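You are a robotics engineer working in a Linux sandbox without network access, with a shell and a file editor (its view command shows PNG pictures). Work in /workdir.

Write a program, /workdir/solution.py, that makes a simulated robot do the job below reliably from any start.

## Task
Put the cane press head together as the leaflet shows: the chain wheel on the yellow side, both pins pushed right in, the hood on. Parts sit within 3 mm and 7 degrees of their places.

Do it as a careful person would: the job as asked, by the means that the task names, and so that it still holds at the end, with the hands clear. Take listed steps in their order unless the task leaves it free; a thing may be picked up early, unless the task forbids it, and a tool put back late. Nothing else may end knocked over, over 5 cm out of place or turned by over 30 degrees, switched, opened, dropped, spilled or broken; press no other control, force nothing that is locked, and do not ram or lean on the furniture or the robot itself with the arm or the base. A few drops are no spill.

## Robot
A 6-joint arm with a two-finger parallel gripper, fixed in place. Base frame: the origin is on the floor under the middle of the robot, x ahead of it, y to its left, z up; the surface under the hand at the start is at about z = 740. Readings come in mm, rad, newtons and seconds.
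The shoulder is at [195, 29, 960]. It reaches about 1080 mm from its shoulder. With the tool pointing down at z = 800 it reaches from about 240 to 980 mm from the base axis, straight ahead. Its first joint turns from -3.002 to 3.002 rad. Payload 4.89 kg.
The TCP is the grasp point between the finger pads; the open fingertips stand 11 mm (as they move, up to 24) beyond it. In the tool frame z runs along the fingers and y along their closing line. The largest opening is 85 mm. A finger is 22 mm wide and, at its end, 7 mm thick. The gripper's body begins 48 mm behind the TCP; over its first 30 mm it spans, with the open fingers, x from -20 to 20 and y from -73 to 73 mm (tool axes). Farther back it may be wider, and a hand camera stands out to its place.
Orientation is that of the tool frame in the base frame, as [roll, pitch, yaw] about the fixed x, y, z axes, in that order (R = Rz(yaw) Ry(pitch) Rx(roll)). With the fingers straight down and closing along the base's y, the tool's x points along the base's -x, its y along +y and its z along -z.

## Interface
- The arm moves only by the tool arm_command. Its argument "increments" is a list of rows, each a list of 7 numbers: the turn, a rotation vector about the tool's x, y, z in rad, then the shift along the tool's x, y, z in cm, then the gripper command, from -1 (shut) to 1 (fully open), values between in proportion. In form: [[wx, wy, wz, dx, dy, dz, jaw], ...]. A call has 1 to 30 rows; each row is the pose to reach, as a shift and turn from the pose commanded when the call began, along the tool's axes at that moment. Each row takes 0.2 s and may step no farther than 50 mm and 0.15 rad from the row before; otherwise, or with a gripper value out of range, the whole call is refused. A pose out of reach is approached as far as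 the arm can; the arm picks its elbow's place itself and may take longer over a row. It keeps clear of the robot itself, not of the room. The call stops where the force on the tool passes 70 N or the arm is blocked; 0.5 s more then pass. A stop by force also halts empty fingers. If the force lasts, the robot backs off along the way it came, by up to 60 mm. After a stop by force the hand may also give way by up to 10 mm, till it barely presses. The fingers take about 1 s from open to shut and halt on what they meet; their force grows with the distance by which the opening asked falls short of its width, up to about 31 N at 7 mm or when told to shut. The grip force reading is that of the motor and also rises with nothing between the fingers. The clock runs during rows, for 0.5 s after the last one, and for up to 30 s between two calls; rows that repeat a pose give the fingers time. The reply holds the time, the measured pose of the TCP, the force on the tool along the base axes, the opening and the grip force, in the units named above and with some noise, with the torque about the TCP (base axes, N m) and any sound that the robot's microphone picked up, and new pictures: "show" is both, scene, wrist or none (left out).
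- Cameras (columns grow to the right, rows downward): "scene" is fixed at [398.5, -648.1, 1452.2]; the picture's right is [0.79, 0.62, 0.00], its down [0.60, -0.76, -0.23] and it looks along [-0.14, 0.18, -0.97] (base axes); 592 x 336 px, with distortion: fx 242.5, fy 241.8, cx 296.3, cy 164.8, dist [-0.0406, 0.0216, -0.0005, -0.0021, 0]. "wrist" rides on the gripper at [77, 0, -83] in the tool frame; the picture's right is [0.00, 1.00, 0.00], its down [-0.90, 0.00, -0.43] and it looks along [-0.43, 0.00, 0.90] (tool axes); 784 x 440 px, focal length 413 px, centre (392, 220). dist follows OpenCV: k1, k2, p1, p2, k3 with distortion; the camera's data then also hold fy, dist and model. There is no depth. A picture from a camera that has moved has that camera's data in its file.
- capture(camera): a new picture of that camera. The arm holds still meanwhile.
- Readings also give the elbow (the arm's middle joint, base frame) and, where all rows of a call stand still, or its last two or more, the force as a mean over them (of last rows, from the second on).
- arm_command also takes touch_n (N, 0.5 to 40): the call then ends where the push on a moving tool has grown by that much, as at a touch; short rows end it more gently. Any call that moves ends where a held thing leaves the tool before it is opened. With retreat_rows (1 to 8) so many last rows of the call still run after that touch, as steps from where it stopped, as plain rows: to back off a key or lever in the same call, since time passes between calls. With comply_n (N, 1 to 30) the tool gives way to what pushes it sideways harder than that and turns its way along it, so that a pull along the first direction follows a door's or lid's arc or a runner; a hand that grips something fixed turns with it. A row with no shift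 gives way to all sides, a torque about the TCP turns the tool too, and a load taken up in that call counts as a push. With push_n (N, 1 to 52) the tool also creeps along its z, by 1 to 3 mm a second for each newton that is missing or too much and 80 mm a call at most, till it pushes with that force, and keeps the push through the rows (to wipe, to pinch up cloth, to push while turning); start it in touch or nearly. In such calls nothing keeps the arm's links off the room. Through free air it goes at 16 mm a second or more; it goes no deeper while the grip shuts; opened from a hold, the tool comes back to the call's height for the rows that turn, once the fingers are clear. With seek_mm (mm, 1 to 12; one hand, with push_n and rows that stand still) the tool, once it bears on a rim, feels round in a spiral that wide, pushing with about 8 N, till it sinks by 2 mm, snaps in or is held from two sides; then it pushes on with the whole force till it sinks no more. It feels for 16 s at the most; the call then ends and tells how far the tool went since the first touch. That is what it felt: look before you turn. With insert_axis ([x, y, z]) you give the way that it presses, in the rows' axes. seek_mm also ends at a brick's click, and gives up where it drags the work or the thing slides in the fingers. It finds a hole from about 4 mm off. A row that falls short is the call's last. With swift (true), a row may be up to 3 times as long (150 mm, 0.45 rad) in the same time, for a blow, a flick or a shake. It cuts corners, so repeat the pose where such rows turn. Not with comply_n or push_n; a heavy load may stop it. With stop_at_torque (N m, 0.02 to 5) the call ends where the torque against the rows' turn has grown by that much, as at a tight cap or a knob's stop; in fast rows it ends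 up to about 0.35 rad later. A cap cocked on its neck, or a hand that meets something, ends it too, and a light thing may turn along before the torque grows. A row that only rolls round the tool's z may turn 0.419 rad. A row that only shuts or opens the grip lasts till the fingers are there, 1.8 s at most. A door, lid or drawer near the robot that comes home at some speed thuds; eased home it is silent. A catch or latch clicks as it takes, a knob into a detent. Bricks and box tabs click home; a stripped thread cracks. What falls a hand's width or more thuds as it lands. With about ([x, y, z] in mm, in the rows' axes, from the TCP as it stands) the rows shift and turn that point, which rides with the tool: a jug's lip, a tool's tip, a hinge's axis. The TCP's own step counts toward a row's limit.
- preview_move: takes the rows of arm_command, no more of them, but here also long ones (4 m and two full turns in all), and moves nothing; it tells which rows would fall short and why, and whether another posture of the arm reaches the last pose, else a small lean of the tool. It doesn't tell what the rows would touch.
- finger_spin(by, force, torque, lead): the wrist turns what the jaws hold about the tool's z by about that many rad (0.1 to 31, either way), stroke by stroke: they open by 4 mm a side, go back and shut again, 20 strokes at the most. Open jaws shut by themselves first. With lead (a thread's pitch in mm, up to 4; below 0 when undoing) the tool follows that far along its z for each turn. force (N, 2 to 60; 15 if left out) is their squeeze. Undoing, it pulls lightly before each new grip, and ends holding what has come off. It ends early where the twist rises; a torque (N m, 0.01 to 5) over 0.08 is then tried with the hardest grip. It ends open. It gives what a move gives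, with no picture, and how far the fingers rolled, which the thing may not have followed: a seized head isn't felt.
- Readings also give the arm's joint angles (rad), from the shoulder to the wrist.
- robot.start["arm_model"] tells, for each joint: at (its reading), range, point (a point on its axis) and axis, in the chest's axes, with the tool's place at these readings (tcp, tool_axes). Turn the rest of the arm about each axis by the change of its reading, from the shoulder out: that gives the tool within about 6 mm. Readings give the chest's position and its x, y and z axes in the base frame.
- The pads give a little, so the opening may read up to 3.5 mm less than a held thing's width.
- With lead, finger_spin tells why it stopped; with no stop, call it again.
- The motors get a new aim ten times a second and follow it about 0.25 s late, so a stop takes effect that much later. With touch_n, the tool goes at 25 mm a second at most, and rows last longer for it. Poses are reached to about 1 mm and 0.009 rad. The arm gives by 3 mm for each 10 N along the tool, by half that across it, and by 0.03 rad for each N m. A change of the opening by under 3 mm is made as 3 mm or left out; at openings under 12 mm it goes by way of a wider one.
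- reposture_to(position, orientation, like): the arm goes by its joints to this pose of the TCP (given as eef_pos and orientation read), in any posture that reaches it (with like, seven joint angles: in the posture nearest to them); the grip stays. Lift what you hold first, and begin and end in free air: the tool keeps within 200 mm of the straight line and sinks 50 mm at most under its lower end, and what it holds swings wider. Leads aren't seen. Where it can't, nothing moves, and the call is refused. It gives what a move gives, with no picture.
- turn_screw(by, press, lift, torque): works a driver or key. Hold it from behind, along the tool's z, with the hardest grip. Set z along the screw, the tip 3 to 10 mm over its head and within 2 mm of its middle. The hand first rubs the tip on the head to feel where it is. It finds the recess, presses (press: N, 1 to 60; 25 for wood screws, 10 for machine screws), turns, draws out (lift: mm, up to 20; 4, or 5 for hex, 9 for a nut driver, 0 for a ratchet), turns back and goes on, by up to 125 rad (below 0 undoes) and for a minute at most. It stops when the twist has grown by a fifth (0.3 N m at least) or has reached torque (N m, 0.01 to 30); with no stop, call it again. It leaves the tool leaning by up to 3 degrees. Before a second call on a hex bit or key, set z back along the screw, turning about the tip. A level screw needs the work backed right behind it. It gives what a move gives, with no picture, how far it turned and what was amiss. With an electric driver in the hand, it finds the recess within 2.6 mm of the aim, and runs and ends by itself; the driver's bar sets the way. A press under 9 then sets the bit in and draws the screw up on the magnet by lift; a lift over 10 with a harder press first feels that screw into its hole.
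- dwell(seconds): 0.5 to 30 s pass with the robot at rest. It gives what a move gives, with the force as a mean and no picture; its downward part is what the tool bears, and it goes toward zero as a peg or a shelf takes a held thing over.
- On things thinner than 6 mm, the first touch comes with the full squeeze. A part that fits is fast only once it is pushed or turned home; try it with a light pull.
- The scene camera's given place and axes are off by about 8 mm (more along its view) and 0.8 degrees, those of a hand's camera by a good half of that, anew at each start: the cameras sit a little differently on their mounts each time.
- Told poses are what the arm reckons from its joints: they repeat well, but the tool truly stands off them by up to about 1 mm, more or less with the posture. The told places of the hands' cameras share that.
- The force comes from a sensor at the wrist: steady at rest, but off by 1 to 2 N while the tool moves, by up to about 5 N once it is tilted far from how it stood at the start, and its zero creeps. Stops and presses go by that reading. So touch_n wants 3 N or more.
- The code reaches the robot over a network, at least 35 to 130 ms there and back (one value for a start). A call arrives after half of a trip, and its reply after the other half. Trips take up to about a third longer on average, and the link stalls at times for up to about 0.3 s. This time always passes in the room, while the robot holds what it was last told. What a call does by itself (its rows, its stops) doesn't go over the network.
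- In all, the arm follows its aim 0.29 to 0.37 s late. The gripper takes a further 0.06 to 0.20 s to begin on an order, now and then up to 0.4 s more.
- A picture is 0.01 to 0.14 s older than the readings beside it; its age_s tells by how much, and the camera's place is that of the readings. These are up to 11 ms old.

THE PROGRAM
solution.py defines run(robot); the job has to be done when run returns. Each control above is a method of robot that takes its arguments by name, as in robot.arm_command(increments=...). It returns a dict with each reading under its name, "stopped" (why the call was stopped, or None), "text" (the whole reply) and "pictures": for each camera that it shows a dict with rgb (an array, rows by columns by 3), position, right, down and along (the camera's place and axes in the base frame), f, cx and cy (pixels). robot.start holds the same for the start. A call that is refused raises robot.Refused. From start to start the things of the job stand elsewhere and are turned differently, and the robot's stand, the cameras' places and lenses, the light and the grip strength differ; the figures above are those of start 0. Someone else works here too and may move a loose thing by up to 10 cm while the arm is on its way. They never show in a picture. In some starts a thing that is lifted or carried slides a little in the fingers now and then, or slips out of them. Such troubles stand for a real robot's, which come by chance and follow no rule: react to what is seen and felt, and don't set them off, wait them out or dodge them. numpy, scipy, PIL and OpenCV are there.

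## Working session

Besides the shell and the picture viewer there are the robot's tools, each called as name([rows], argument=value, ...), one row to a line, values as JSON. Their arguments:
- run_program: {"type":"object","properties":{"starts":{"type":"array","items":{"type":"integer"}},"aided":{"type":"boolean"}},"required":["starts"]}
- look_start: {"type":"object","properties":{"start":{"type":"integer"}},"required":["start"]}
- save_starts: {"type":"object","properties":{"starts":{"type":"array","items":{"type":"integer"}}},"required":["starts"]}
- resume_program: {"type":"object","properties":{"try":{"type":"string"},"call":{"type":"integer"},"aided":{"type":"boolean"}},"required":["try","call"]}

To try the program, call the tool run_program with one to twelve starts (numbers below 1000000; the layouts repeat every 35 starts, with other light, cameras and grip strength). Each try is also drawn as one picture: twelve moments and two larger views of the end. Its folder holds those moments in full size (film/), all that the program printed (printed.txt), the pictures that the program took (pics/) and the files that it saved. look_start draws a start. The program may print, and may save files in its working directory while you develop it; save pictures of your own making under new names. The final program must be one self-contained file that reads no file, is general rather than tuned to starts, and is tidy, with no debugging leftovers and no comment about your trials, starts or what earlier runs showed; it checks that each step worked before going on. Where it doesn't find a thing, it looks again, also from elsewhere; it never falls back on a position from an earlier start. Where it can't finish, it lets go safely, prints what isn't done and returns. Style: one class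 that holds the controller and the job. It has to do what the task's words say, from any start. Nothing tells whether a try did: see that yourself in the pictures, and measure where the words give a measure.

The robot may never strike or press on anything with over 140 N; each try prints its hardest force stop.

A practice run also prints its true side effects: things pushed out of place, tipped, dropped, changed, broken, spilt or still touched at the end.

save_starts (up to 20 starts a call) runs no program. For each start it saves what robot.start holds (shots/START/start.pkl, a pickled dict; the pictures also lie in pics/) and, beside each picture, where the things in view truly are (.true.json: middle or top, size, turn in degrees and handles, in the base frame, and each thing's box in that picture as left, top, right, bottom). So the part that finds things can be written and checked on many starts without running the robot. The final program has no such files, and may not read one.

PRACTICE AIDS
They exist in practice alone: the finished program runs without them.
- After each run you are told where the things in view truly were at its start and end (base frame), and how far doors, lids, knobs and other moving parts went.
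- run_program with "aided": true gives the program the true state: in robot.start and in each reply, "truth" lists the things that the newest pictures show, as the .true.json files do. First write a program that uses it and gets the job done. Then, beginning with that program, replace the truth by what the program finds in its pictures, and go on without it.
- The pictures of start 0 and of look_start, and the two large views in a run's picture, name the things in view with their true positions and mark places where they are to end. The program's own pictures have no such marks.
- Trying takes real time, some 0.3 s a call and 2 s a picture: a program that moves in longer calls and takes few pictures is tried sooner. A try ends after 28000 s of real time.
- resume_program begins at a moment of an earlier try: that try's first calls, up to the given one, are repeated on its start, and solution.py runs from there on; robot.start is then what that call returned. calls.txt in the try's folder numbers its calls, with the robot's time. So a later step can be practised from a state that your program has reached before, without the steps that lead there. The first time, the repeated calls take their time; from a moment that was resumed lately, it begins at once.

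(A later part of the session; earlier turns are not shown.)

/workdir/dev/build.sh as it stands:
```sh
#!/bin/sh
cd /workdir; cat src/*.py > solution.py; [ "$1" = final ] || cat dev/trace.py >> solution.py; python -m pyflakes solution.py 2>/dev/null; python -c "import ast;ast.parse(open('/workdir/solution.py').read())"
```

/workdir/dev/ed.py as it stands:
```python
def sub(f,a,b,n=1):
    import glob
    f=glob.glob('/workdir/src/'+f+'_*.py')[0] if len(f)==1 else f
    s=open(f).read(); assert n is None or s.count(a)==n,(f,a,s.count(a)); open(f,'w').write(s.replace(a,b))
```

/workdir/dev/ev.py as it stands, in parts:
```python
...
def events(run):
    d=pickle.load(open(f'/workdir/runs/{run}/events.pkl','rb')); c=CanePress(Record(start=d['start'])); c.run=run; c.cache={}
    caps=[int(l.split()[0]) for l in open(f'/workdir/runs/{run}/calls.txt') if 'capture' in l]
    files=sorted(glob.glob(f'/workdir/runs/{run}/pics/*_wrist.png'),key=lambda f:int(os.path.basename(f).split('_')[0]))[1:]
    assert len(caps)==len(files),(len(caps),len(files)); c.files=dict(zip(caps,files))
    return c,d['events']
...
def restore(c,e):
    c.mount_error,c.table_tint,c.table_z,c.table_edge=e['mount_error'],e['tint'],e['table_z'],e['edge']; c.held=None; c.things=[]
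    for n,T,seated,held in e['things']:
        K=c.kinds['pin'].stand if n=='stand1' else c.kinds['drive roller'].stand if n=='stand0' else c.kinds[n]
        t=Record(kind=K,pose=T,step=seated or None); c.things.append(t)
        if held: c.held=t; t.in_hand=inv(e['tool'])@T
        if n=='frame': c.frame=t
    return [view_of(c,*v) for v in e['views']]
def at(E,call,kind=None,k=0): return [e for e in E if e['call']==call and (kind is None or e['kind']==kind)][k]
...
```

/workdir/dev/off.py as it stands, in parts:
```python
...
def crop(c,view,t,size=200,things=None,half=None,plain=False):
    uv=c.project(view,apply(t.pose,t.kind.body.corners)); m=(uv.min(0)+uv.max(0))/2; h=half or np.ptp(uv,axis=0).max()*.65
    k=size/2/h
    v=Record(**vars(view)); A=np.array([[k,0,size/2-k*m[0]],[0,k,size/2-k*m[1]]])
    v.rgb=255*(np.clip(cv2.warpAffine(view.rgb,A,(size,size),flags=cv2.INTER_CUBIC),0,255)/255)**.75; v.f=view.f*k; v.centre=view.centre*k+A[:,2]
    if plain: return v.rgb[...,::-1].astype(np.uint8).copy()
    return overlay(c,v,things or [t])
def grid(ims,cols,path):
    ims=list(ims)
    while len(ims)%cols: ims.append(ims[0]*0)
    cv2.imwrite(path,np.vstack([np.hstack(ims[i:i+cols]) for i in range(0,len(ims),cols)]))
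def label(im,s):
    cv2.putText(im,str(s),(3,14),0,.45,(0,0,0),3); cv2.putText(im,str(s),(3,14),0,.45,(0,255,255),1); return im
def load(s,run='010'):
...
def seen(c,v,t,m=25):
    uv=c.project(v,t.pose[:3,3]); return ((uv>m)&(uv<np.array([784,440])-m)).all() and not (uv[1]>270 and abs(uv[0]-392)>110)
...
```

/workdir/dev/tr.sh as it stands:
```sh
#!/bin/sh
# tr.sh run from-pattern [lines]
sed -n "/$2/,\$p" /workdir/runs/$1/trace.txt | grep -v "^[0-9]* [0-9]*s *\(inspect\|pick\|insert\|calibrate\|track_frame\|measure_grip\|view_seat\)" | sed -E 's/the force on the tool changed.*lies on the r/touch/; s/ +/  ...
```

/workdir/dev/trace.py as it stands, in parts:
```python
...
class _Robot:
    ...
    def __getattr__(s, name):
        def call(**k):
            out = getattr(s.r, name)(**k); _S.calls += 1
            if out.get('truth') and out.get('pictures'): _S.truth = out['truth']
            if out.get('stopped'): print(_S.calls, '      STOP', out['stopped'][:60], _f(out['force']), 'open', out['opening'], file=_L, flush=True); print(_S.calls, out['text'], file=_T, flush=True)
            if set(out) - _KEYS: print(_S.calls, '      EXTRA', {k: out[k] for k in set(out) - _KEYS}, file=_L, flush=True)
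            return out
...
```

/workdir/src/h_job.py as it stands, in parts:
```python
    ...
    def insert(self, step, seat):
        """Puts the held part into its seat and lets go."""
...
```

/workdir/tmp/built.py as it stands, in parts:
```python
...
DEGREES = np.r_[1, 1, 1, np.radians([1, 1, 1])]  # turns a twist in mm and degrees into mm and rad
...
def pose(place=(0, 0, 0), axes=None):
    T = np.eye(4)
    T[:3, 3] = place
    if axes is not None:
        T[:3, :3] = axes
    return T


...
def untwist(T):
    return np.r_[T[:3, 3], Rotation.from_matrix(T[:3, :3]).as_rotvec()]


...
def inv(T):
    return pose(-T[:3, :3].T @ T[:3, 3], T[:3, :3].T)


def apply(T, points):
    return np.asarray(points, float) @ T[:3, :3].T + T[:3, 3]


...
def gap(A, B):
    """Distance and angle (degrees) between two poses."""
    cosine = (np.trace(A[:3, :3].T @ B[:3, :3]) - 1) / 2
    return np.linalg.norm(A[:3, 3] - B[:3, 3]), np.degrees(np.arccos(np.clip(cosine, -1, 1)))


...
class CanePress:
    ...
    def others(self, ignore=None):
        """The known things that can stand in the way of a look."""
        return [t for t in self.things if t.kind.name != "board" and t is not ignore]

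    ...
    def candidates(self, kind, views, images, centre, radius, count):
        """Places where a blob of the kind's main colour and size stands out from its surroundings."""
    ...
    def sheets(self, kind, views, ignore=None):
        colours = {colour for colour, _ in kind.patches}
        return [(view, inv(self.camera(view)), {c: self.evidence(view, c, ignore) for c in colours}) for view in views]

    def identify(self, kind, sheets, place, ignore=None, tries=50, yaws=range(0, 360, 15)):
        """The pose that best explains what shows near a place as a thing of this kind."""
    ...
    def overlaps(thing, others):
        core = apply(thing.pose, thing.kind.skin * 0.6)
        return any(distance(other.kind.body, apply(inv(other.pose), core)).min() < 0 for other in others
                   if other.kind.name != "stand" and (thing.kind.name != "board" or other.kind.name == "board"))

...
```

run_program(starts=[1,3,5,6,7,8,9,10], aided=true)

```text
start 1: the program ran to its end; ended at 643 s after 291 calls; force stops 0; side effects: none; picture: runs/012_start1/film.png
truly, at the start (base frame, mm): cane press frame middle [770.0, -213.0, 823.0], turned -93.0 degrees; bronze bearing middle [690.0, 67.0, 761.0], turned 92.0 degrees; bronze bearing middle [594.0, -60.0, 761.0], turned -83.0 degrees; nylon bearing middle [876.0, -74.0, 761.0], turned 36.0 degrees; nylon bearing middle [949.0, 158.0, 761.0], turned -57.0 degrees; cap bearing middle [710.0, 162.0, 768.0], turned -97.0 degrees; cap bearing middle [840.0, 182.0, 768.0], turned -153.0 degrees; juice pan middle [601.0, 132.0, 760.0], turned -159.0 degrees; locking pin middle [670.0, 23.0, 769.0], turned -84.0 degrees; locking pin middle [676.0, -36.0, 769.0], turned -84.0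 degrees; drive roller middle [761.0, -493.0, 778.0], turned 0.0 degrees; plain roller middle [849.0, -490.0, 778.0], turned 0.0 degrees; roller hood middle [619.0, -378.0, 766.0], turned 73.0 degrees; cane bearing board middle [732.0, 64.0, 755.0], turned -84.0 degrees
truly, at the end (base frame, mm): cane press frame middle [770.0, -213.0, 823.0], turned -93.0 degrees; bronze bearing middle [767.0, -273.0, 789.0], turned 89.0 degrees; bronze bearing middle [774.0, -153.0, 789.0], turned -93.0 degrees; nylon bearing middle [774.0, -152.0, 821.0], turned -93.0 degrees; cap bearing middle [774.0, -153.0, 860.0], turned -93.0 degrees; cap bearing middle [767.0, -273.0, 860.0], turned -93.0 degrees; juice pan middle [771.0, -215.0, 763.0], turned -93.0 degrees; locking pin middle [762.0, -273.0, 882.0], turned -93.0 degrees; locking pin middle [768.0, -153.0, 882.0], turned -93.0 degrees; drive roller middle [771.0, -215.0, 799.0], turned -3.0 degrees; plain roller middle [770.0, -213.0, 841.0], turned -3.0 degrees; roller hood middle [770.0, -213.0, 917.0], turned 87.0 degrees; cane press head leaflet middle [1042.0, -199.0, 873.0], turned -95.0 degrees; cane roller board middle [750.0, -490.0, 759.0], turned -90.0 degrees; cane bearing board middle [732.0, 64.0, 755.0], turned -84.0 degrees
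cpu 60 calls 291

start 3: the program ran to its end; ended at 298 s after 137 calls; force stops 0; side effects: none; picture: runs/012_start3/film.png
truly, at the start (base frame, mm): cane press frame middle [830.0, -370.0, 823.0], turned -90.0 degrees; bronze bearing middle [927.0, -329.0, 751.0], turned 13.0 degrees; bronze bearing middle [706.0, -372.0, 751.0], turned -105.0 degrees; nylon bearing middle [886.0, -247.0, 758.0], turned -87.0 degrees; nylon bearing middle [711.0, -303.0, 761.0], turned 145.0 degrees; cap bearing middle [890.0, -25.0, 768.0], turned -98.0 degrees; cap bearing middle [753.0, -63.0, 768.0], turned -174.0 degrees; juice pan middle [755.0, 62.0, 755.0], turned 11.0 degrees; locking pin middle [732.0, -137.0, 769.0], turned -87.0 degrees; locking pin middle [735.0, -197.0, 769.0], turned -87.0 degrees; drive roller middle [804.0, -676.0, 778.0], turned -1.0 degrees; plain roller middle [892.0, -674.0, 778.0], turned -1.0 degrees; roller hood middle [674.0, -596.0, 769.0], turned -60.0 degrees
truly, at the end (base frame, mm): cane press frame middle [830.0, -370.0, 823.0], turned -90.0 degrees; bronze bearing middle [927.0, -329.0, 751.0], turned 13.0 degrees; nylon bearing middle [886.0, -247.0, 758.0], turned -87.0 degrees; nylon bearing middle [711.0, -303.0, 761.0], turned 145.0 degrees; cap bearing middle [890.0, -25.0, 768.0], turned -98.0 degrees; cap bearing middle [753.0, -63.0, 768.0], turned -174.0 degrees; juice pan middle [830.0, -371.0, 763.0], turned 90.0 degrees; locking pin middle [732.0, -137.0, 769.0], turned -87.0 degrees; locking pin middle [735.0, -197.0, 769.0], turned -87.0 degrees; drive roller middle [804.0, -676.0, 778.0], turned -1.0 degrees; plain roller middle [892.0, -674.0, 778.0], turned -1.0 degrees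; roller hood middle [674.0, -596.0, 769.0], turned -60.0 degrees
Setback: the bronze bearing isn't where it was.
Setback: the frame can't be found.
Setback: the frame can't be found.
Setback: the frame can't be found.
Not done: bronze bearing.
Not done: drive roller.
Not done: nylon bearing.
Not done: nylon bearing.
Not done: plain roller.
Not done: cap bearing.
Not done: cap bearing.
Not done: pin.
Not done: pin.
Not done: hood.
cpu 38 calls 137

start 5: the program ran to its end; ended at 289 s after 137 calls; force stops 0; side effects: none; picture: runs/012_start5/film.png
truly, at the start (base frame, mm): cane press frame middle [525.0, -682.0, 823.0], turned -140.0 degrees; bronze bearing middle [879.0, -548.0, 751.0], turned -157.0 degrees; bronze bearing middle [758.0, -336.0, 751.0], turned -139.0 degrees; nylon bearing middle [472.0, -555.0, 761.0], turned 127.0 degrees; nylon bearing middle [639.0, -286.0, 771.0], turned 39.0 degrees; cap bearing middle [586.0, -294.0, 763.0], turned -5.0 degrees; cap bearing middle [477.0, -418.0, 763.0], turned -156.0 degrees; juice pan middle [731.0, -530.0, 760.0], turned 21.0 degrees; locking pin middle [595.0, -428.0, 769.0], turned -134.0 degrees; locking pin middle [553.0, -472.0, 769.0], turned -134.0 degrees; drive roller middle [283.0, -840.0, 778.0], turned -44.0 degrees; plain roller middle [348.0, -900.0, 778.0], turned -44.0 degrees; roller hood middle [179.0, -787.0, 769.0], turned -153.0 degrees
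truly, at the end (base frame, mm): cane press frame middle [525.0, -682.0, 823.0], turned -140.0 degrees; bronze bearing middle [879.0, -548.0, 751.0], turned -157.0 degrees; bronze bearing middle [479.0, -721.0, 789.0], turned -140.0 degrees; nylon bearing middle [472.0, -555.0, 761.0], turned 127.0 degrees; nylon bearing middle [639.0, -286.0, 771.0], turned 39.0 degrees; cap bearing middle [586.0, -294.0, 763.0], turned -5.0 degrees; cap bearing middle [477.0, -418.0, 763.0], turned -156.0 degrees; juice pan middle [524.0, -683.0, 763.0], turned 40.0 degrees; locking pin middle [594.0, -429.0, 769.0], turned -134.0 degrees; locking pin middle [553.0, -472.0, 769.0], turned -134.0 degrees; drive roller middle [283.0, -840.0, 778.0], turned -44.0 degrees; plain roller middle [348.0, -900.0, 778.0], turned -44.0 degrees; roller hood middle [179.0, -787.0, 769.0], turned -153.0 degrees
Setback: no bronze bearing is to be had.
Setback: the frame can't be found.
Setback: the frame can't be found.
Setback: the frame can't be found.
Not done: bronze bearing.
Not done: drive roller.
Not done: nylon bearing.
Not done: nylon bearing.
Not done: plain roller.
Not done: cap bearing.
Not done: cap bearing.
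Not done: pin.
Not done: pin.
Not done: hood.
cpu 36 calls 137

start 6: the program ran to its end; ended at 620 s after 288 calls; force stops 0; side effects: none; picture: runs/012_start6/film.png
truly, at the start (base frame, mm): cane press frame middle [448.0, -760.0, 823.0], turned -145.0 degrees; bronze bearing middle [707.0, -650.0, 758.0], turned -121.0 degrees; bronze bearing middle [670.0, -383.0, 751.0], turned 68.0 degrees; nylon bearing middle [373.0, -509.0, 761.0], turned -32.0 degrees; nylon bearing middle [432.0, -590.0, 761.0], turned -118.0 degrees; cap bearing middle [775.0, -601.0, 758.0], turned 81.0 degrees; cap bearing middle [803.0, -493.0, 758.0], turned 169.0 degrees; juice pan middle [534.0, -391.0, 760.0], turned 122.0 degrees; locking pin middle [531.0, -509.0, 769.0], turned -135.0 degrees; locking pin middle [488.0, -551.0, 769.0], turned -135.0 degrees; drive roller middle [200.0, -909.0, 778.0], turned -47.0 degrees; plain roller middle [262.0, -972.0, 778.0], turned -47.0 degrees; roller hood middle [156.0, -814.0, 769.0], turned 44.0 degrees
truly, at the end (base frame, mm): cane press frame middle [448.0, -760.0, 823.0], turned -145.0 degrees; bronze bearing middle [398.0, -795.0, 789.0], turned -145.0 degrees; bronze bearing middle [496.0, -725.0, 789.0], turned 35.0 degrees; nylon bearing middle [496.0, -725.0, 821.0], turned -145.0 degrees; nylon bearing middle [399.0, -794.0, 821.0], turned -145.0 degrees; cap bearing middle [496.0, -726.0, 860.0], turned 35.0 degrees; cap bearing middle [399.0, -795.0, 860.0], turned 35.0 degrees; juice pan middle [447.0, -761.0, 763.0], turned -144.0 degrees; locking pin middle [493.0, -722.0, 882.0], turned -145.0 degrees; locking pin middle [395.0, -791.0, 882.0], turned -145.0 degrees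; drive roller middle [446.0, -762.0, 799.0], turned 125.0 degrees; plain roller middle [447.0, -761.0, 841.0], turned 125.0 degrees; roller hood middle [447.0, -760.0, 917.0], turned 35.0 degrees; cane press head leaflet middle [645.0, -932.0, 873.0], turned -127.0 degrees; cane roller board middle [194.0, -899.0, 759.0], turned -137.0 degrees; cane bearing board middle [601.0, -530.0, 755.0], turned -135.0 degrees
cpu 52 calls 288

start 7: the program ran to its end; ended at 492 s after 211 calls; force stops 0; side effects: none; picture: runs/012_start7/film.png
truly, at the start (base frame, mm): cane press frame middle [746.0, 378.0, 823.0], turned -38.0 degrees; bronze bearing middle [564.0, 245.0, 751.0], turned 75.0 degrees; bronze bearing middle [468.0, 630.0, 761.0], turned 69.0 degrees; nylon bearing middle [571.0, 550.0, 771.0], turned -137.0 degrees; nylon bearing middle [415.0, 589.0, 771.0], turned -125.0 degrees; cap bearing middle [348.0, 443.0, 758.0], turned -116.0 degrees; cap bearing middle [616.0, 356.0, 758.0], turned -115.0 degrees; juice pan middle [325.0, 514.0, 760.0], turned -146.0 degrees; locking pin middle [482.0, 450.0, 769.0], turned -48.0 degrees; locking pin middle [522.0, 406.0, 769.0], turned -48.0 degrees; drive roller middle [922.0, 155.0, 778.0], turned 45.0 degrees; plain roller middle [982.0, 219.0, 778.0], turned 45.0 degrees; roller hood middle [817.0, 37.0, 769.0], turned -60.0 degrees; cane bearing board middle [507.0, 519.0, 755.0], turned -48.0 degrees
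truly, at the end (base frame, mm): cane press frame middle [746.0, 378.0, 823.0], turned -38.0 degrees; bronze bearing middle [698.0, 415.0, 789.0], turned 142.0 degrees; nylon bearing middle [665.0, 496.0, 767.0], turned -155.0 degrees; nylon bearing middle [793.0, 341.0, 821.0], turned -37.0 degrees; cap bearing middle [348.0, 443.0, 758.0], turned -116.0 degrees; cap bearing middle [616.0, 356.0, 758.0], turned -115.0 degrees; locking pin middle [482.0, 450.0, 769.0], turned -48.0 degrees; locking pin middle [522.0, 406.0, 769.0], turned -48.0 degrees; drive roller middle [748.0, 376.0, 799.0], turned 52.0 degrees; plain roller middle [982.0, 218.0, 778.0], turned 45.0 degrees; roller hood middle [817.0, 36.0, 769.0], turned -60.0 degrees
Setback: the nylon bearing slipped out of the fingers.
Setback: the frame can't be found.
Setback: the frame can't be found.
Setback: the frame can't be found.
Not done: nylon bearing.
Not done: plain roller.
Not done: cap bearing.
Not done: cap bearing.
Not done: pin.
Not done: pin.
Not done: hood.
cpu 48 calls 211

start 8: the program ran to its end; ended at 616 s after 277 calls; force stops 0; side effects: none; picture: runs/012_start8/film.png
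truly, at the start (base frame, mm): cane press frame middle [414.0, -508.0, 823.0], turned -125.0 degrees; bronze bearing middle [257.0, -426.0, 751.0], turned -128.0 degrees; bronze bearing middle [332.0, -356.0, 751.0], turned -167.0 degrees; nylon bearing middle [535.0, -579.0, 761.0], turned 150.0 degrees; nylon bearing middle [608.0, -481.0, 771.0], turned -92.0 degrees; cap bearing middle [448.0, -225.0, 758.0], turned -4.0 degrees; cap bearing middle [822.0, -320.0, 758.0], turned 156.0 degrees; juice pan middle [690.0, -332.0, 760.0], turned -155.0 degrees; locking pin middle [531.0, -296.0, 769.0], turned -135.0 degrees; locking pin middle [488.0, -339.0, 769.0], turned -135.0 degrees; drive roller middle [210.0, -725.0, 778.0], turned -45.0 degrees; plain roller middle [274.0, -786.0, 778.0], turned -45.0 degrees; roller hood middle [92.0, -672.0, 769.0], turned -170.0 degrees; cane bearing board middle [601.0, -318.0, 755.0], turned -135.0 degrees
truly, at the end (base frame, mm): cane press frame middle [414.0, -508.0, 823.0], turned -125.0 degrees; bronze bearing middle [380.0, -556.0, 789.0], turned -126.0 degrees; bronze bearing middle [450.0, -459.0, 789.0], turned -126.0 degrees; nylon bearing middle [379.0, -556.0, 821.0], turned 54.0 degrees; nylon bearing middle [449.0, -458.0, 821.0], turned -125.0 degrees; cap bearing middle [379.0, -556.0, 860.0], turned -125.0 degrees; cap bearing middle [449.0, -458.0, 860.0], turned 55.0 degrees; juice pan middle [414.0, -509.0, 763.0], turned -126.0 degrees; locking pin middle [445.0, -456.0, 882.0], turned -126.0 degrees; locking pin middle [375.0, -553.0, 882.0], turned -126.0 degrees; drive roller middle [413.0, -510.0, 799.0], turned -36.0 degrees; plain roller middle [415.0, -507.0, 841.0], turned 145.0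 degrees; roller hood middle [414.0, -507.0, 917.0], turned -126.0 degrees; cane roller board middle [204.0, -715.0, 759.0], turned -135.0 degrees; cane press head leaflet middle [609.0, -734.0, 873.0], turned -141.0 degrees; cane bearing board middle [602.0, -317.0, 755.0], turned -135.0 degrees
cpu 50 calls 277

start 9: the program ran to its end; ended at 805 s after 377 calls; force stops 0; side effects: none; picture: runs/012_start9/film.png
truly, at the start (base frame, mm): cane press frame middle [643.0, -389.0, 823.0], turned -135.0 degrees; bronze bearing middle [512.0, -283.0, 751.0], turned 149.0 degrees; bronze bearing middle [602.0, -294.0, 751.0], turned -85.0 degrees; nylon bearing middle [721.0, -461.0, 761.0], turned 163.0 degrees; nylon bearing middle [932.0, -283.0, 753.0], turned -82.0 degrees; cap bearing middle [658.0, -117.0, 768.0], turned -48.0 degrees; cap bearing middle [856.0, -312.0, 768.0], turned -171.0 degrees; juice pan middle [906.0, -37.0, 756.0], turned -35.0 degrees; locking pin middle [739.0, -135.0, 769.0], turned -130.0 degrees; locking pin middle [701.0, -182.0, 769.0], turned -130.0 degrees; drive roller middle [415.0, -594.0, 778.0], turned -45.0 degrees; plain roller middle [480.0, -654.0, 778.0], turned -45.0 degrees; roller hood middle [317.0, -493.0, 769.0], turned -115.0 degrees; cane roller board middle [409.0, -584.0, 759.0], turned -135.0 degrees
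truly, at the end (base frame, mm): cane press frame middle [644.0, -389.0, 823.0], turned -135.0 degrees; bronze bearing middle [601.0, -431.0, 789.0], turned -135.0 degrees; nylon bearing middle [602.0, -432.0, 821.0], turned 45.0 degrees; nylon bearing middle [687.0, -346.0, 821.0], turned 45.0 degrees; cap bearing middle [601.0, -431.0, 860.0], turned -135.0 degrees; juice pan middle [644.0, -390.0, 763.0], turned 45.0 degrees; locking pin middle [683.0, -343.0, 882.0], turned -135.0 degrees; locking pin middle [598.0, -427.0, 882.0], turned -135.0 degrees; drive roller middle [642.0, -390.0, 799.0], turned -45.0 degrees; plain roller middle [645.0, -389.0, 841.0], turned 135.0 degrees; roller hood middle [643.0, -388.0, 917.0], turned -135.0 degrees; cane press head leaflet middle [851.0, -589.0, 873.0], turned -136.0 degrees; cane roller board middle [409.0, -584.0, 759.0], turned -135.0 degrees
Setback: the pan doesn't go in.
Setback: the pan has been moved.
cpu 105 calls 377

start 10: the program ran to its end; ended at 270 s after 123 calls; force stops 0; side effects: none; picture: runs/012_start10/film.png
truly, at the start (base frame, mm): cane press frame middle [287.0, -750.0, 823.0], turned -135.0 degrees; bronze bearing middle [461.0, -376.0, 761.0], turned 32.0 degrees; nylon bearing middle [233.0, -640.0, 761.0], turned -19.0 degrees; nylon bearing middle [442.0, -604.0, 771.0], turned 46.0 degrees; cap bearing middle [423.0, -428.0, 768.0], turned -130.0 degrees; cap bearing middle [534.0, -403.0, 758.0], turned 2.0 degrees; juice pan middle [628.0, -537.0, 758.0], turned 135.0 degrees; locking pin middle [376.0, -504.0, 769.0], turned -140.0 degrees; locking pin middle [331.0, -543.0, 769.0], turned -140.0 degrees; drive roller middle [67.0, -901.0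, 778.0], turned -46.0 degrees; plain roller middle [130.0, -962.0, 778.0], turned -46.0 degrees; roller hood middle [71.0, -744.0, 769.0], turned -150.0 degrees
truly, at the end (base frame, mm): cane press frame middle [287.0, -750.0, 823.0], turned -135.0 degrees; bronze bearing middle [338.0, -843.0, 751.0], turned -16.0 degrees; bronze bearing middle [490.0, -452.0, 761.0], turned 37.0 degrees; nylon bearing middle [233.0, -640.0, 761.0], turned -19.0 degrees; nylon bearing middle [442.0, -604.0, 771.0], turned 46.0 degrees; cap bearing middle [423.0, -428.0, 768.0], turned -130.0 degrees; cap bearing middle [534.0, -403.0, 758.0], turned 2.0 degrees; juice pan middle [284.0, -752.0, 763.0], turned -135.0 degrees; locking pin middle [376.0, -504.0, 769.0], turned -140.0 degrees; locking pin middle [331.0, -543.0, 769.0], turned -140.0 degrees; drive roller middle [67.0, -901.0, 778.0], turned -46.0 degrees; plain roller middle [130.0, -962.0, 778.0], turned -46.0 degrees; roller hood middle [71.0, -744.0, 769.0], turned -150.0 degrees; cane roller board middle [61.0, -891.0, 759.0], turned -136.0 degrees
Setback: the bronze bearing has been moved.
Setback: the frame can't be found.
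Setback: the frame can't be found.
Setback: the frame can't be found.
Not done: bronze bearing.
Not done: bronze bearing.
Not done: drive roller.
Not done: nylon bearing.
Not done: nylon bearing.
Not done: plain roller.
Not done: cap bearing.
Not done: cap bearing.
Not done: pin.
Not done: pin.
Not done: hood.
cpu 37 calls 123
```

```bash
cd /workdir; head -c 900 runs/012_start9/stops.txt; echo; grep -h EXTRA runs/012_*/trace.txt | head -5; dev/tr.sh 012_start10 "RAISE" 16; dev/tr.sh 012_start9 "do pan" 60 | grep -v "fit pan sup 0.[0-3]"
```

```text
40 time: 85.3
eef_pos: [901.2, -26.7, 776.4]
orientation: [-2.922, -0.065, 2.529]
force: [-0.6, 0.6, -0.5]
ft_torque: [-0.09, -0.07, 0.04]
opening: 56.0
finger_force: 31.9
joint angles: [-0.143, 1.187, 0.0, 0.62, 1.648, 1.737, 0.475]
elbow: [450.9, -49.0, 1119.0]
joints allow a turn about the tool's z of: [2.443, -3.491]
chest position: [0.1, -0.1, 960.3]
chest axes: [[1.0, 0.0, 0.0], [0.0, 1.0, 0.0], [0.0, 0.0, 1.0]]
stopped in row 10: the force on the tool changed by as much as was asked; the commanded pose now lies on the row's line, as far along as the tool got
175 time: 383.1
eef_pos: [637.1, -395.5, 810.5]
orientation: [-3.137, 0.005, -2.361]
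force: [0.1, -0.5, -4.9]
ft_torque: [0.07, 0.0, 0.03]
opening: 39.6
finger_force: 32.8
joint angles: [-0.796, 0.693, 0.0, 1.52, 2.218, 1.566, -1.576]
elbow: [255.1, -189.1, 1287.0]
joints allow a turn about the tool's z of: [4.538, -1.396]
che
1       EXTRA {"joints allow a turn about the tool's z of": [3.142, -2.793]}
2       EXTRA {'taken': ''}
3       EXTRA {"joints allow a turn about the tool's z of": [1.745, -4.189]}
4       EXTRA {'taken': ''}
5       EXTRA {"joints allow a turn about the tool's z of": [3.316, -2.793]}
53 121s RAISE the bronze bearing has been moved
53 121s back_off 
53 121s survey cpu 25
53 121s find_frame 
54 EXTRA {"joints allow a turn about the tool's z of": [3.142, -2.793]}
55 EXTRA {'taken': ''}
55 125s locate frame 
56 EXTRA {"joints allow a turn about the tool's z of": [3.142, -2.793]}
57 EXTRA {'taken': ''}
57 127s locate frame 0.47 [-0 -0 -1] up[0.00 0.00 1.00]
58 EXTRA {"joints allow a turn about the tool's z of": [1.745, -4.189]}
59 EXTRA {'taken': ''}
60 EXTRA {"joints allow a turn about the tool's z of": [3.142, -2.793]}
61 EXTRA {'taken': ''}
62 EXTRA {"joints allow a turn about the tool's z of": [3.142, -2.793]}
63 EXTRA {'taken': ''}
26 38s do pan cpu 19
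27 EXTRA {"joints allow a turn about the tool's z of": [2.094, -3.84]}
28 EXTRA {'taken': ''}
29 EXTRA {"joints allow a turn about the tool's z of": [4.189, -1.92]}
30 EXTRA {'taken': ''}
30 60s identify pan sup 0.61 len 2381 match 0.76 merit 0.55 err[-1 0 0] tilt12[-434 -63 15] up[-0.03 -0.22 0.98]
30 60s direct cost 1.7 lean 12/0 short 0 open 72 w 56
31 EXTRA {"joints allow a turn about the tool's z of": [2.443, -3.491]}
32 EXTRA {'taken': ''}
32 66s fit pan sup 0.49 len 1619 err[-1 0 0] tilt12 moved [-0.0 0.2 0.1 0.0 -0.0 -0.0]
33 EXTRA {"joints allow a turn about the tool's z of": [2.443, -3.491]}
34 EXTRA {"joints allow a turn about the tool's z of": [2.443, -3.491]}
34 70s creep True left [-0.5 0.1 0.0] F [-0.0 -0.1 0.4]
35 EXTRA {"joints allow a turn about the tool's z of": [2.443, -3.491], 'mean force': [-0.05, 0.53, 0.5]}
35 72s fingers 0 -> 56.0 F [0.2 0.5 0.3]
36 EXTRA {"joints allow a turn about the tool's z of": [2.443, -3.491]}
37 EXTRA {"joints allow a turn about the tool's z of": [4.538, -1.396]}
38 EXTRA {'taken': ''}
38 78s fit frame sup 0.66 len 1996 err[-2 1 1] tilt0 moved [0.3 -0.1 -0.1 -0.0 0.0 -0.0]
38 78s fit pan sup 0.53 len 1191 err[-2 -0 1] tilt1 moved [0.2 -0.6 0.2 0.1 -2.5 -0.2]
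38 78s RAISE the pan doesn't go in
38 78s back_off 
38 78s put_down 
39 EXTRA {"joints allow a turn about the tool's z of": [2.443, -3.491]}
40 STOP stopped in row 10: the force on the tool changed by as much [-0.6 0.6 -0.5] open 56.0
40 EXTRA {"joints allow a turn about the tool's z of": [2.443, -3.491], 'stopped in row 10': "touchow's line, as far along as the tool got"}
40 85s creep False left [-0.0 -0.4 7.0] F [-0.0 -0.8 -0.5]
40 85s let go F [-0.0 -0.8 -0.5] at [-434.6 -63.0 17.7]
41 EXTRA {"joints allow a turn about the tool's z of": [2.443, -3.491], 'mean force': [-0.45, 0.41, 0.04]}
41 87s fingers 65 -> 65.2 F [-0.4 0.6 0.3]
42 EXTRA {"joints allow a turn about the tool's z of": [2.443, -3.491]}
42 88s survey cpu 21
42 88s find_frame 
43 EXTRA {"joints allow a turn about the tool's z of": [3.142, -2.793]}
44 EXTRA {'taken': ''}
44 92s locate frame 0.57 [-0 0 0] up[0.00 0.00 1.00]
45 EXTRA {"joints allow a turn about the tool's z of": [1.745, -4.189]}
46 EXTRA {'taken': ''}
47 EXTRA {"joints allow a turn about the tool's z of": [3.316, -2.618]}
48 EXTRA {'taken': ''}
49 EXTRA {"joints allow a turn about the tool's z of": [3.142, -2.793]}
50 EXTRA {'taken': ''}
51 EXTRA {"joints allow a turn about the tool's z of": [4.538, -1.396]}
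52 EXTRA {'taken': ''}
52 105s locate frame 0.61 [-0 -0 -0] up[-0.00 0.00 1.00]
52 105s fit frame sup 0.66 len 11996 err[-2 1 0] tilt0 moved [-0.0 -0.0 -0.4 0.0 -0.0 -0.2]
53 EXTRA {"joints allow a turn about the tool's z of": [2.618, -3.316]}
54 EXTRA {'taken': ''}
55 EXTRA {"joints allow a turn about the tool's z of": [2.618, -3.316]}
56 EXTRA {'taken': ''}
57 EXTRA {"joints allow a turn about the tool's z of": [2.618, -3.316]}
58 EXTRA {'taken': ''}
59 EXTRA {"joints allow a turn about the tool's z of": [2.618, -3.316]}
60 EXTRA {'taken': ''}
61 EXTRA {"joints allow a turn about the tool's z of": [2.618, -3.316]}
62 EXTRA {'taken': ''}
63 EXTRA {"joints allow a turn about the tool's z of": [2.618, -3.491]}
64 EXTRA {'taken': ''}
65 EXTRA {"joints allow a turn about the tool's z of": [2.618, -3.491]}
66 EXTRA {'taken': ''}
```

```bash
cd /workdir; PYTHONPATH=dev python - <<'E'
from ed import sub
sub('dev/trace.py',"if set(out) - _KEYS: print(_S.calls, '      EXTRA', {k: out[k] for k in set(out) - _KEYS}, file=_L, flush=True)","""extra = {k: out[k] for k in set(out) - _KEYS if not k.startswith(('joints allow', 'taken', 'mean force', 'stopped in'))}
            if extra: print(_S.calls, '      EXTRA', extra, file=_L, flush=True)""")
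E
for f in runs/012_*/trace.txt; do grep EXTRA $f | sed -E "s/\"joints allow[^]]*\],? ?//; s/'mean force[^]]*\],? ?//; s/'taken': ''//" | grep -v "{}" | grep -v "force on the tool changed"| cut -c1-200 | sed "s/^/$(dirname $f | cut -d_ -f2) /"; sed -i '/EXTRA/d' $f; done | head -30; dev/tr.sh 012_start10 "RAISE" 14; dev/tr.sh 012_start7 "RAISE" 12;  dev/tr.sh 012_start9 "RAISE the pan has" 3; grep -B4 "RAISE the pan has" runs/012_start9/trace.txt;  grep -B5 -m1 "RAISE" runs/012_start{3,5,7,10}/trace.txt | cut -c10-170
```

```text
start7 139       EXTRA {'heard': 'thud', 'stopped in row 5': 'the held thing left the tool; the commanded pose is now the measured one'}
53 121s RAISE the bronze bearing has been moved
53 121s back_off 
53 121s survey cpu 25
53 121s find_frame 
55 125s locate frame 
57 127s locate frame 0.47 [-0 -0 -1] up[0.00 0.00 1.00]
65 141s locate frame 
67 147s locate frame 
69 151s locate frame 
71 154s locate frame 
73 158s locate frame 
76 170s locate frame 
76 170s RAISE the frame can't be found
76 170s back_off 
139 315s RAISE the nylon bearing slipped out of the fingers
139 315s back_off 
139 315s survey cpu 35
139 315s find_frame 
141 318s locate frame 
143 324s locate frame 
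145 328s locate frame 
147 331s locate frame 
149 335s locate frame 0.30 [0 -0 -0] up[0.00 -0.00 1.00]
157 349s locate frame 
159 355s locate frame 
162 369s locate frame 
74 163s RAISE the pan has been moved
74 163s back_off 
74 163s survey cpu 50
72 158s    identify pan sup 0.63 len 2392 match 0.77 merit 0.57 err[-1 0 0] tilt12[-435 -64 16] up[-0.03 -0.21 0.98]
72 158s   direct cost 1.7 lean 12/0 short 0 open 72 w 56
72 158s   pick 
74 163s    fit pan sup 0.09 len 1621 err[54 -14 6] tilt0 moved [0.2 0.2 0.1 0.0 0.3 -1.4]
74 163s    RAISE the pan has been moved
start3/trace.txt-67 145s    track_frame 
start3/trace.txt-67 145s     fit frame sup 0.63 len 3918 err[-1 1 1] tilt0 moved [0.3 0.1 -0.1 0.0 0.0 -0.0]
start3/trace.txt-67 145s    fit bronze bearing sup 0.70 len 576 err[-1 0 1] tilt0 moved [-0.4 -0.3 0.0 0.0 0.4 -0.6]
start3/trace.txt-67 145s  do bronze bearing cpu 25
start3/trace.txt-67 145s   inspect 
start3/trace.txt:67 145s    RAISE the bronze bearing isn't where it was

start5/trace.txt-63 133s   view_seat bronze bearing 
start5/trace.txt-67 140s    track_frame 
start5/trace.txt-67 140s     fit frame sup 0.64 len 3843 err[1 -1 -0] tilt0 moved [0.3 0.1 0.0 0.0 -0.0 -0.0]
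start5/trace.txt-67 140s    fit bronze bearing sup 0.76 len 517 err[0 -2 0] tilt0 moved [-0.4 -0.6 0.5 -0.6 0.7 0.2]
start5/trace.txt-67 140s  do bronze bearing cpu 23
start5/trace.txt:67 140s   RAISE no bronze bearing is to be had

start7/trace.txt-134 306s    fit nylon bearing sup 0.75 len 762 err[1 -0 1] tilt0 moved [-0.2 0.2 -0.0 -0.0 -0.0 0.2]
start7/trace.txt-136 310s    creep True left [-0.0 -0.1 -0.3] F [0.6 1.1 -0.3]
start7/trace.txt-137 312s    fingers 0 -> 25.6 F [0.9 0.6 -0.5]
start7/trace.txt-138 313s   insert nylon bearing 
start7/trace.txt-139       STOP stopped in row 5: the held thing left the tool; the commande [0.0 -0.1 -0.4] open 0.0
start7/trace.txt:139 315s    RAISE the nylon bearing slipped out of the fingers

start10/trace.txt-47 109s   inspect 
start10/trace.txt-51 117s    identify bronze bearing sup 0.69 len 1324 match 0.62 merit 0.58 err[1 0 1] tilt0[-389 -139 21] up[0.00 -0.00 1.00]
start10/trace.txt-51 117s   direct cost 2.8 lean 0/0 short 55 open 41 w 25
start10/trace.txt-51 117s   pick 
start10/trace.txt-53 121s    fit bronze bearing sup 0.06 len 709 err[-33 -74 1] tilt0 moved [-0.6 -0.1 0.0 -0.0 0.0 -1.4]
start10/trace.txt:53 121s    RAISE the bronze bearing has been moved
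```

```bash
cd /workdir; export OMP_NUM_THREADS=1 OPENBLAS_NUM_THREADS=1; head -24 runs/012_start5/trace.txt | grep "locate [bnc]" | cut -c1-150; cat > tmp/e1.py <<'E'
sys_path=__import__('sys').path.insert(0,'/workdir/dev')
from ev import *
ims=[]
for run,call in [('012_start10',55),('012_start10',65),('012_start7',141),('012_start7',157)]:
    c,E=events(run); F=[e for e in E if e['kind']=='frame' and e['tag']=='fit'][1]['pose']; e=at(E,call,'frame'); V=restore(c,e); K=c.kinds['frame']
    sh=c.sheets(K,V); P=c.candidates(K,V,[s[2]['green'] for s in sh],F[:3,3],280,4); print(run,call,np.round(c.table_tint,2),[np.round(apply(inv(F),p)) for p in P])
    for p in P:
        f=c.identify(K,sh,p); print('   ',f.merit,f.support,f.match,gap(f.pose,F))
    v=V[0]; m=np.dstack([v.masks['table'],v.masks['green'],v.masks['yellow']]); ims.append(np.hstack([cv2.resize(v.rgb[...,::-1].astype(np.uint8),None,fx=.5,fy=.5),cv2.resize((np.clip(m,0,1)*255).astype(np.uint8),None,fx=.5,fy=.5)]))
grid(ims,2,'tmp/a.png')
E
python tmp/e1.py
```

```text
26 38s   locate board 0.58 [-259 -89 -2] up[-0.00 0.00 1.00] | 0.46 [286 -47 -1] up[0.00 0.00 1.00]
26 38s   locate nylon bearing 0.71 [-41 -132 20] up[-0.00 -0.00 1.00] | 0.60 [-343 -230 31] up[0.00 -0.00 1.00]
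26 38s   locate cap bearing 0.60 [-297 -258 23] up[-0.00 0.38 0.92] | 0.57 [-134 -234 23] up[0.00 0.38 0.92]
26 38s   locate bronze bearing 0.37 [-399 -116 19] up[0.31 0.95 -0.07]
012_start10 55 [-0.3   0.15] [array([-54.,   0.,  10.])]
    -0.20572044525546107 0.29215315716725543 -0.8542274052478134 (np.float64(54.8974352851625), np.float64(90.07528916937062))
012_start10 65 [-0.3   0.15] [array([-52.,   3.,  10.]), array([  3., 209.,  10.]), array([153., 240.,  10.])]
    -0.3099744890079625 0.18422816976733 -0.9861273019486951 (np.float64(53.115329993139746), np.float64(89.01244822941418))
    -0.18321532859006914 0.25694297602439353 -0.625984962008876 (np.float64(535.9890000924961), np.float64(98.73306945520879))
    -0.2844766362707883 0.1099532257675321 -0.922237380627558 (np.float64(546.5485231676231), np.float64(39.32298065065837))
012_start7 141 [-0.34  0.16] [array([-60.,  -3.,  10.])]
    -0.01149070398367919 0.1812933368981765 0.0 (np.float64(24.57051143982406), np.float64(47.953876078587655))
012_start7 157 [-0.34  0.16] [array([-52.,  -7.,  10.]), array([ -3., 223.,  10.]), array([212., 148.,  10.])]
    -0.01594132203422952 0.20798190008995648 -0.07775922925143638 (np.float64(6.041849586195854), np.float64(5.827982886945154))
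    -0.03460030991495028 0.21095785454218405 -0.1260979086790547 (np.float64(604.0113359025763), np.float64(89.11978654021473))
    -0.05427163211164968 0.3068466680149529 -0.3519529609407812 (np.float64(674.4231558715214), np.float64(125.78788170530106))
```

View /workdir/tmp/a.png

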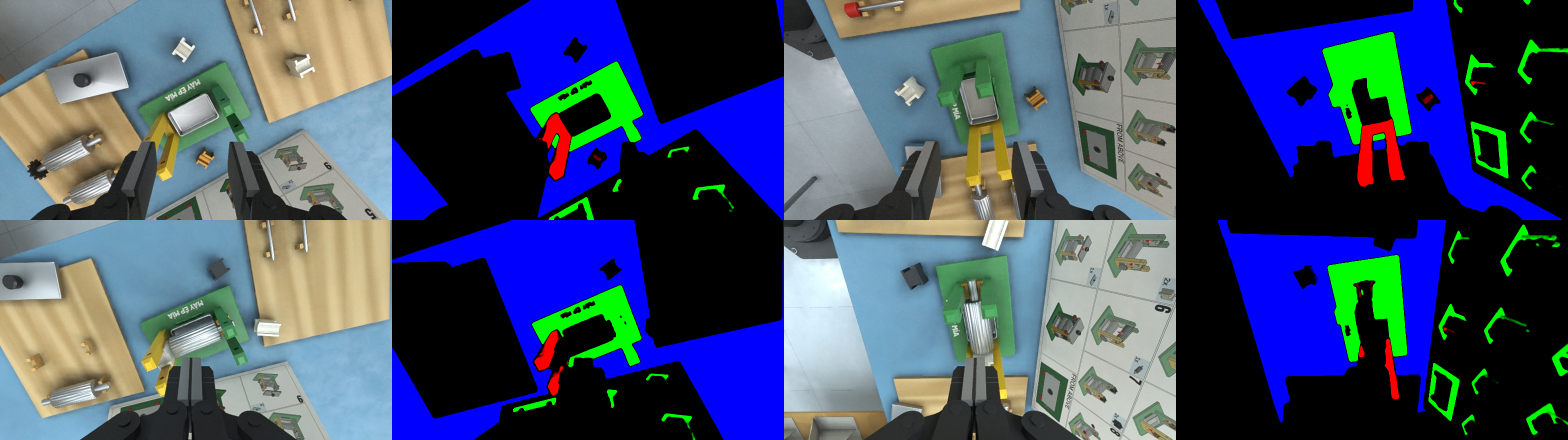

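```bash
cd /workdir; export OMP_NUM_THREADS=1 OPENBLAS_NUM_THREADS=1; cat > tmp/e1.py <<'E'
sys_path=__import__('sys').path.insert(0,'/workdir/dev')
from ev import *
ims=[]
c,E=events('012_start5'); e=[e for e in E if e['tag']=='locate' and e['kind']=='bronze bearing'][0]; V=restore(c,e); K=c.kinds['bronze bearing']; F=c.frame.pose
sh=c.sheets(K,V); P=c.candidates(K,V,[s[2]['bronze'] for s in sh],F[:3,3],600,8)
for p in P:
    f=c.identify(K,sh,p,tries=30); print(np.round(p),f and (round(f.merit,2),round(f.support,2),round(f.match,2),c.overlaps(f,c.others())))
for p in [(879,-548,751),(758,-336,751)]:
    t=Record(kind=K,pose=pose(p))
    L=[(v,s) for v,s in zip(V,sh) if seen(c,v,t,5)][:4]
    for v,s in L:
        ims.append(label(crop(c,v,t,190,c.things,half=45),v.n)); w=Record(**vars(v)); m=s[2]['bronze']; w.rgb=np.dstack([np.maximum(m[0],0)*255,np.maximum(-m[0],0)*100,m[1]*80]).astype(np.float32); ims.append(crop(c,w,t,190,half=45,plain=True))
    while len(ims)%8: ims.append(ims[0]*0)
grid(ims,8,'tmp/a.png')
E
python tmp/e1.py
```

```text
[ 755. -339.  762.] (np.float64(0.37), np.float64(0.46), 0.55, False)
[ 871. -551.  762.] None
```

View /workdir/tmp/a.png

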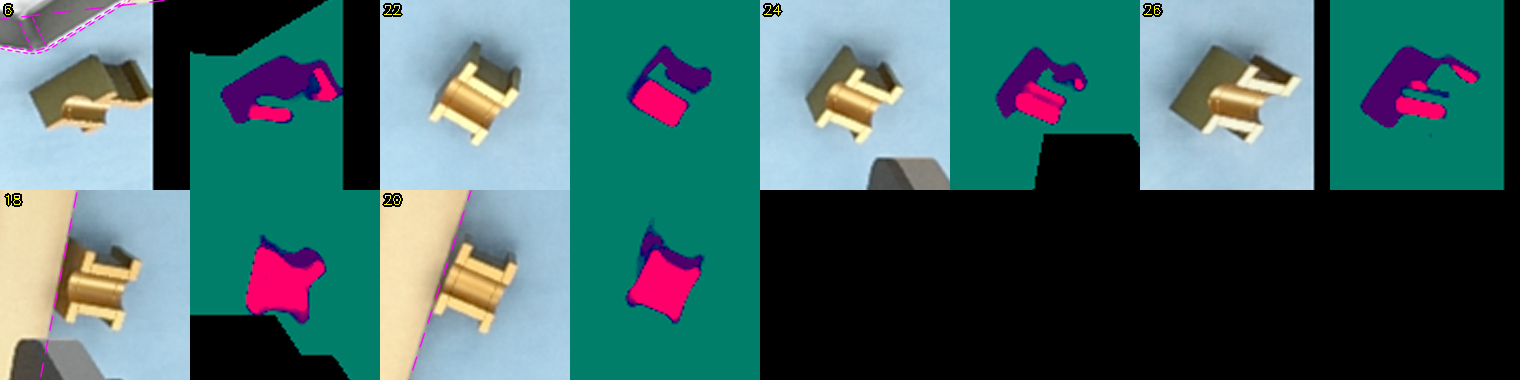

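```bash
cd /workdir; export OMP_NUM_THREADS=1 OPENBLAS_NUM_THREADS=1; cat > dev/stats.py <<'E'
import sys,glob,pickle,collections,numpy as np
sys.path.insert(0,'/workdir/dev')
from off import *
S=collections.defaultdict(list)
for f in sorted(g for p in sys.argv[1:] for g in glob.glob(f'/workdir/runs/{p}*/events.pkl')):
    seen_=set()
    for e in pickle.load(open(f,'rb'))['events']:
        if e['tag']=='fit' and (e['call'],e['kind']) not in seen_:
            seen_.add((e['call'],e['kind'])); w=e['where']
            if e['kind']!='frame' and w=='track_frame': w='view_seat'
            S[w,e['kind']].append(np.r_[e['support'],untwist(inv(e['start'])@e['pose'])/DEGREES])
for k in sorted(S):
    a=np.array(S[k]); print('%-13s %-8s n=%3d sup'%(k[0],k[1][:8],len(a)),np.round(np.r_[np.sort(a[:,0])[:3],np.median(a[:,0])],2),'mean',np.round(a[:,1:].mean(0),1),'max',np.round(np.abs(a[:,1:]).max(0),1))
E
python dev/stats.py 012 | sed 's/  */ /g'; grep -h "let go" runs/012_start{1,6,8,9}/trace.txt | grep -E " 14[0-9]\.| 17[0-9]\." | cut -c1-90 | sed 's/  */ /g'
```

```text
calibrate frame n= 20 sup [0.57 0.58 0.61 0.63] mean [-0.1 -0.1 -0.7 0. 0. 0.1] max [9.9 3.5 6.8 0. 0. 1.3]
measure_grip bronze b n= 12 sup [0.55 0.57 0.57 0.62] mean [-0.1 -0.6 -0.2 -0.2 0. 0. ] max [1.2 1.5 0.8 0.5 0.1 0.1]
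measure_grip cap bear n= 8 sup [0.54 0.59 0.62 0.63] mean [-0.2 -0.3 -0.2 -0. 0. 0. ] max [1.3 1.3 0.4 1.1 0.1 0.1]
measure_grip drive ro n= 5 sup [0.45 0.5 0.51 0.51] mean [ 0.2 0. 0. 0. -0.1 0.1] max [0.8 0.7 0.6 0. 0.6 0.2]
measure_grip hood n= 4 sup [0.51 0.53 0.55 0.54] mean [-0.4 0.1 0.1 0.5 0.1 0.1] max [1. 0.6 0.4 1.5 0.3 0.4]
measure_grip nylon be n= 9 sup [0.62 0.66 0.66 0.69] mean [-0.1 0.1 -0.1 -0.1 0. -0. ] max [1.2 0.7 0.4 0.4 0.2 0.2]
measure_grip pan n= 9 sup [0.43 0.46 0.48 0.48] mean [-0.1 -0.1 0.2 0. -0.6 -0. ] max [2.1 0.7 0.8 0.1 2.5 0.2]
measure_grip pin n= 10 sup [0.28 0.31 0.32 0.35] mean [ 0.1 0. 0. -0. -0.2 0. ] max [0.8 1. 0.2 0. 0.4 0.2]
measure_grip plain ro n= 4 sup [0.31 0.43 0.6 0.52] mean [-0.1 0.2 -0.1 0. -0.6 -0. ] max [1. 0.5 0.6 0. 1.7 0.2]
pick bronze b n= 14 sup [0.06 0.6 0.62 0.69] mean [-0. -0. -0. -0. -0. -0.1] max [0.6 0.2 0.1 0. 0.1 1.4]
pick cap bear n= 8 sup [0.64 0.64 0.7 0.72] mean [ 0. 0. -0. 0. -0. -0.] max [0.5 0.4 0. 0.1 0.1 0.3]
pick drive ro n= 5 sup [0.41 0.47 0.48 0.48] mean [ 0.3 -0. -0. -0. -0.1 0. ] max [0.6 0.4 0. 0. 0.2 0.1]
pick hood n= 4 sup [0.36 0.51 0.56 0.54] mean [-0.2 -0.4 -0.1 0.1 0. 0.1] max [0.4 0.6 0.2 0.1 0.2 0.5]
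pick nylon be n= 12 sup [0.68 0.74 0.75 0.77] mean [-0. -0.1 -0.1 -0. 0. 0. ] max [0.4 0.5 0.4 0.2 0. 0.3]
pick pan n= 10 sup [0.09 0.34 0.4 0.48] mean [-0.1 0.1 -0. 0. 0.1 -0.2] max [1.5 1. 0.3 0. 0.3 1.4]
pick pin n= 8 sup [0.58 0.59 0.6 0.62] mean [ 0.1 -0. 0. 0. -0. 0. ] max [0.6 0.2 0. 0. 0. 1.2]
pick plain ro n= 4 sup [0.51 0.61 0.63 0.62] mean [-0.1 -0.1 0. 0. 0. -0. ] max [0.5 0.5 0.1 0. 0.1 0.1]
track_frame frame n=119 sup [0.34 0.37 0.38 0.65] mean [ 0. 0. -0. -0. -0. -0.] max [1.3 1.3 0.4 0. 0. 0.4]
view_seat bronze b n= 12 sup [0.7 0.71 0.72 0.76] mean [-0.4 -0.3 -0. -0.2 -0. 0. ] max [1.1 1.3 0.5 0.6 1. 1.5]
view_seat cap bear n= 8 sup [0.67 0.69 0.72 0.73] mean [-0.3 -0.3 -0.3 0. -0.2 0. ] max [0.9 0.9 0.7 0.6 0.8 0.6]
view_seat drive ro n= 5 sup [0.57 0.59 0.61 0.61] mean [-0.4 -0. -0.1 -0.3 0. 0. ] max [0.6 0.4 0.4 1.5 0.6 0.3]
view_seat hood n= 4 sup [0.63 0.64 0.65 0.65] mean [-0.9 -0.8 -0.5 -0.7 0.2 0. ] max [2. 1. 1.3 0.9 0.6 0.4]
view_seat nylon be n= 9 sup [0.67 0.69 0.72 0.75] mean [-0.5 -0.3 -0.2 0.1 -0.1 0. ] max [1.5 1.4 1. 0.2 0.2 0.6]
view_seat pan n= 8 sup [0.47 0.52 0.58 0.6 ] mean [ 0.7 0.5 -0.8 -0.1 0.1 0.1] max [1.4 1.2 1.1 0.8 0.5 0.8]
view_seat pin n= 8 sup [0.71 0.73 0.74 0.76] mean [-1.3 0.3 -0.7 0.1 -0.5 -0. ] max [1.6 0.7 1.3 0.3 1.6 0.8]
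view_seat plain ro n= 4 sup [0.56 0.56 0.57 0.56] mean [-0.6 -0. -0.2 0.2 0. 0.3] max [1.7 1. 0.3 1.2 0.6 0.6]
241 545s let go F [0.4 -9.6 -0.5] at [60.0 -39.3 142.7]
264 592s let go F [0.0 -11.8 1.8] at [-59.9 -39.2 142.6]
284 630s let go F [-0.5 -1.1 5.2] at [0.1 0.5 176.0]
224 500s let go F [-1.4 -11.1 0.8] at [59.6 -38.5 142.6]
261 570s let go F [-0.9 -11.2 0.5] at [-60.2 -38.7 140.7]
281 609s let go F [-0.3 -0.0 2.9] at [0.6 0.1 175.7]
227 515s let go F [2.3 -10.6 0.5] at [60.6 -39.8 142.5]
250 562s let go F [1.0 -12.3 1.7] at [-59.8 -39.4 142.3]
270 604s let go F [0.1 -1.0 6.3] at [0.6 -0.2 176.3]
327 712s let go F [-0.2 -11.7 2.3] at [60.0 -38.9 142.6]
350 757s let go F [1.8 -10.6 1.7] at [-59.9 -39.1 142.3]
370 794s let go F [0.5 0.2 3.9] at [0.2 0.2 176.1]
```

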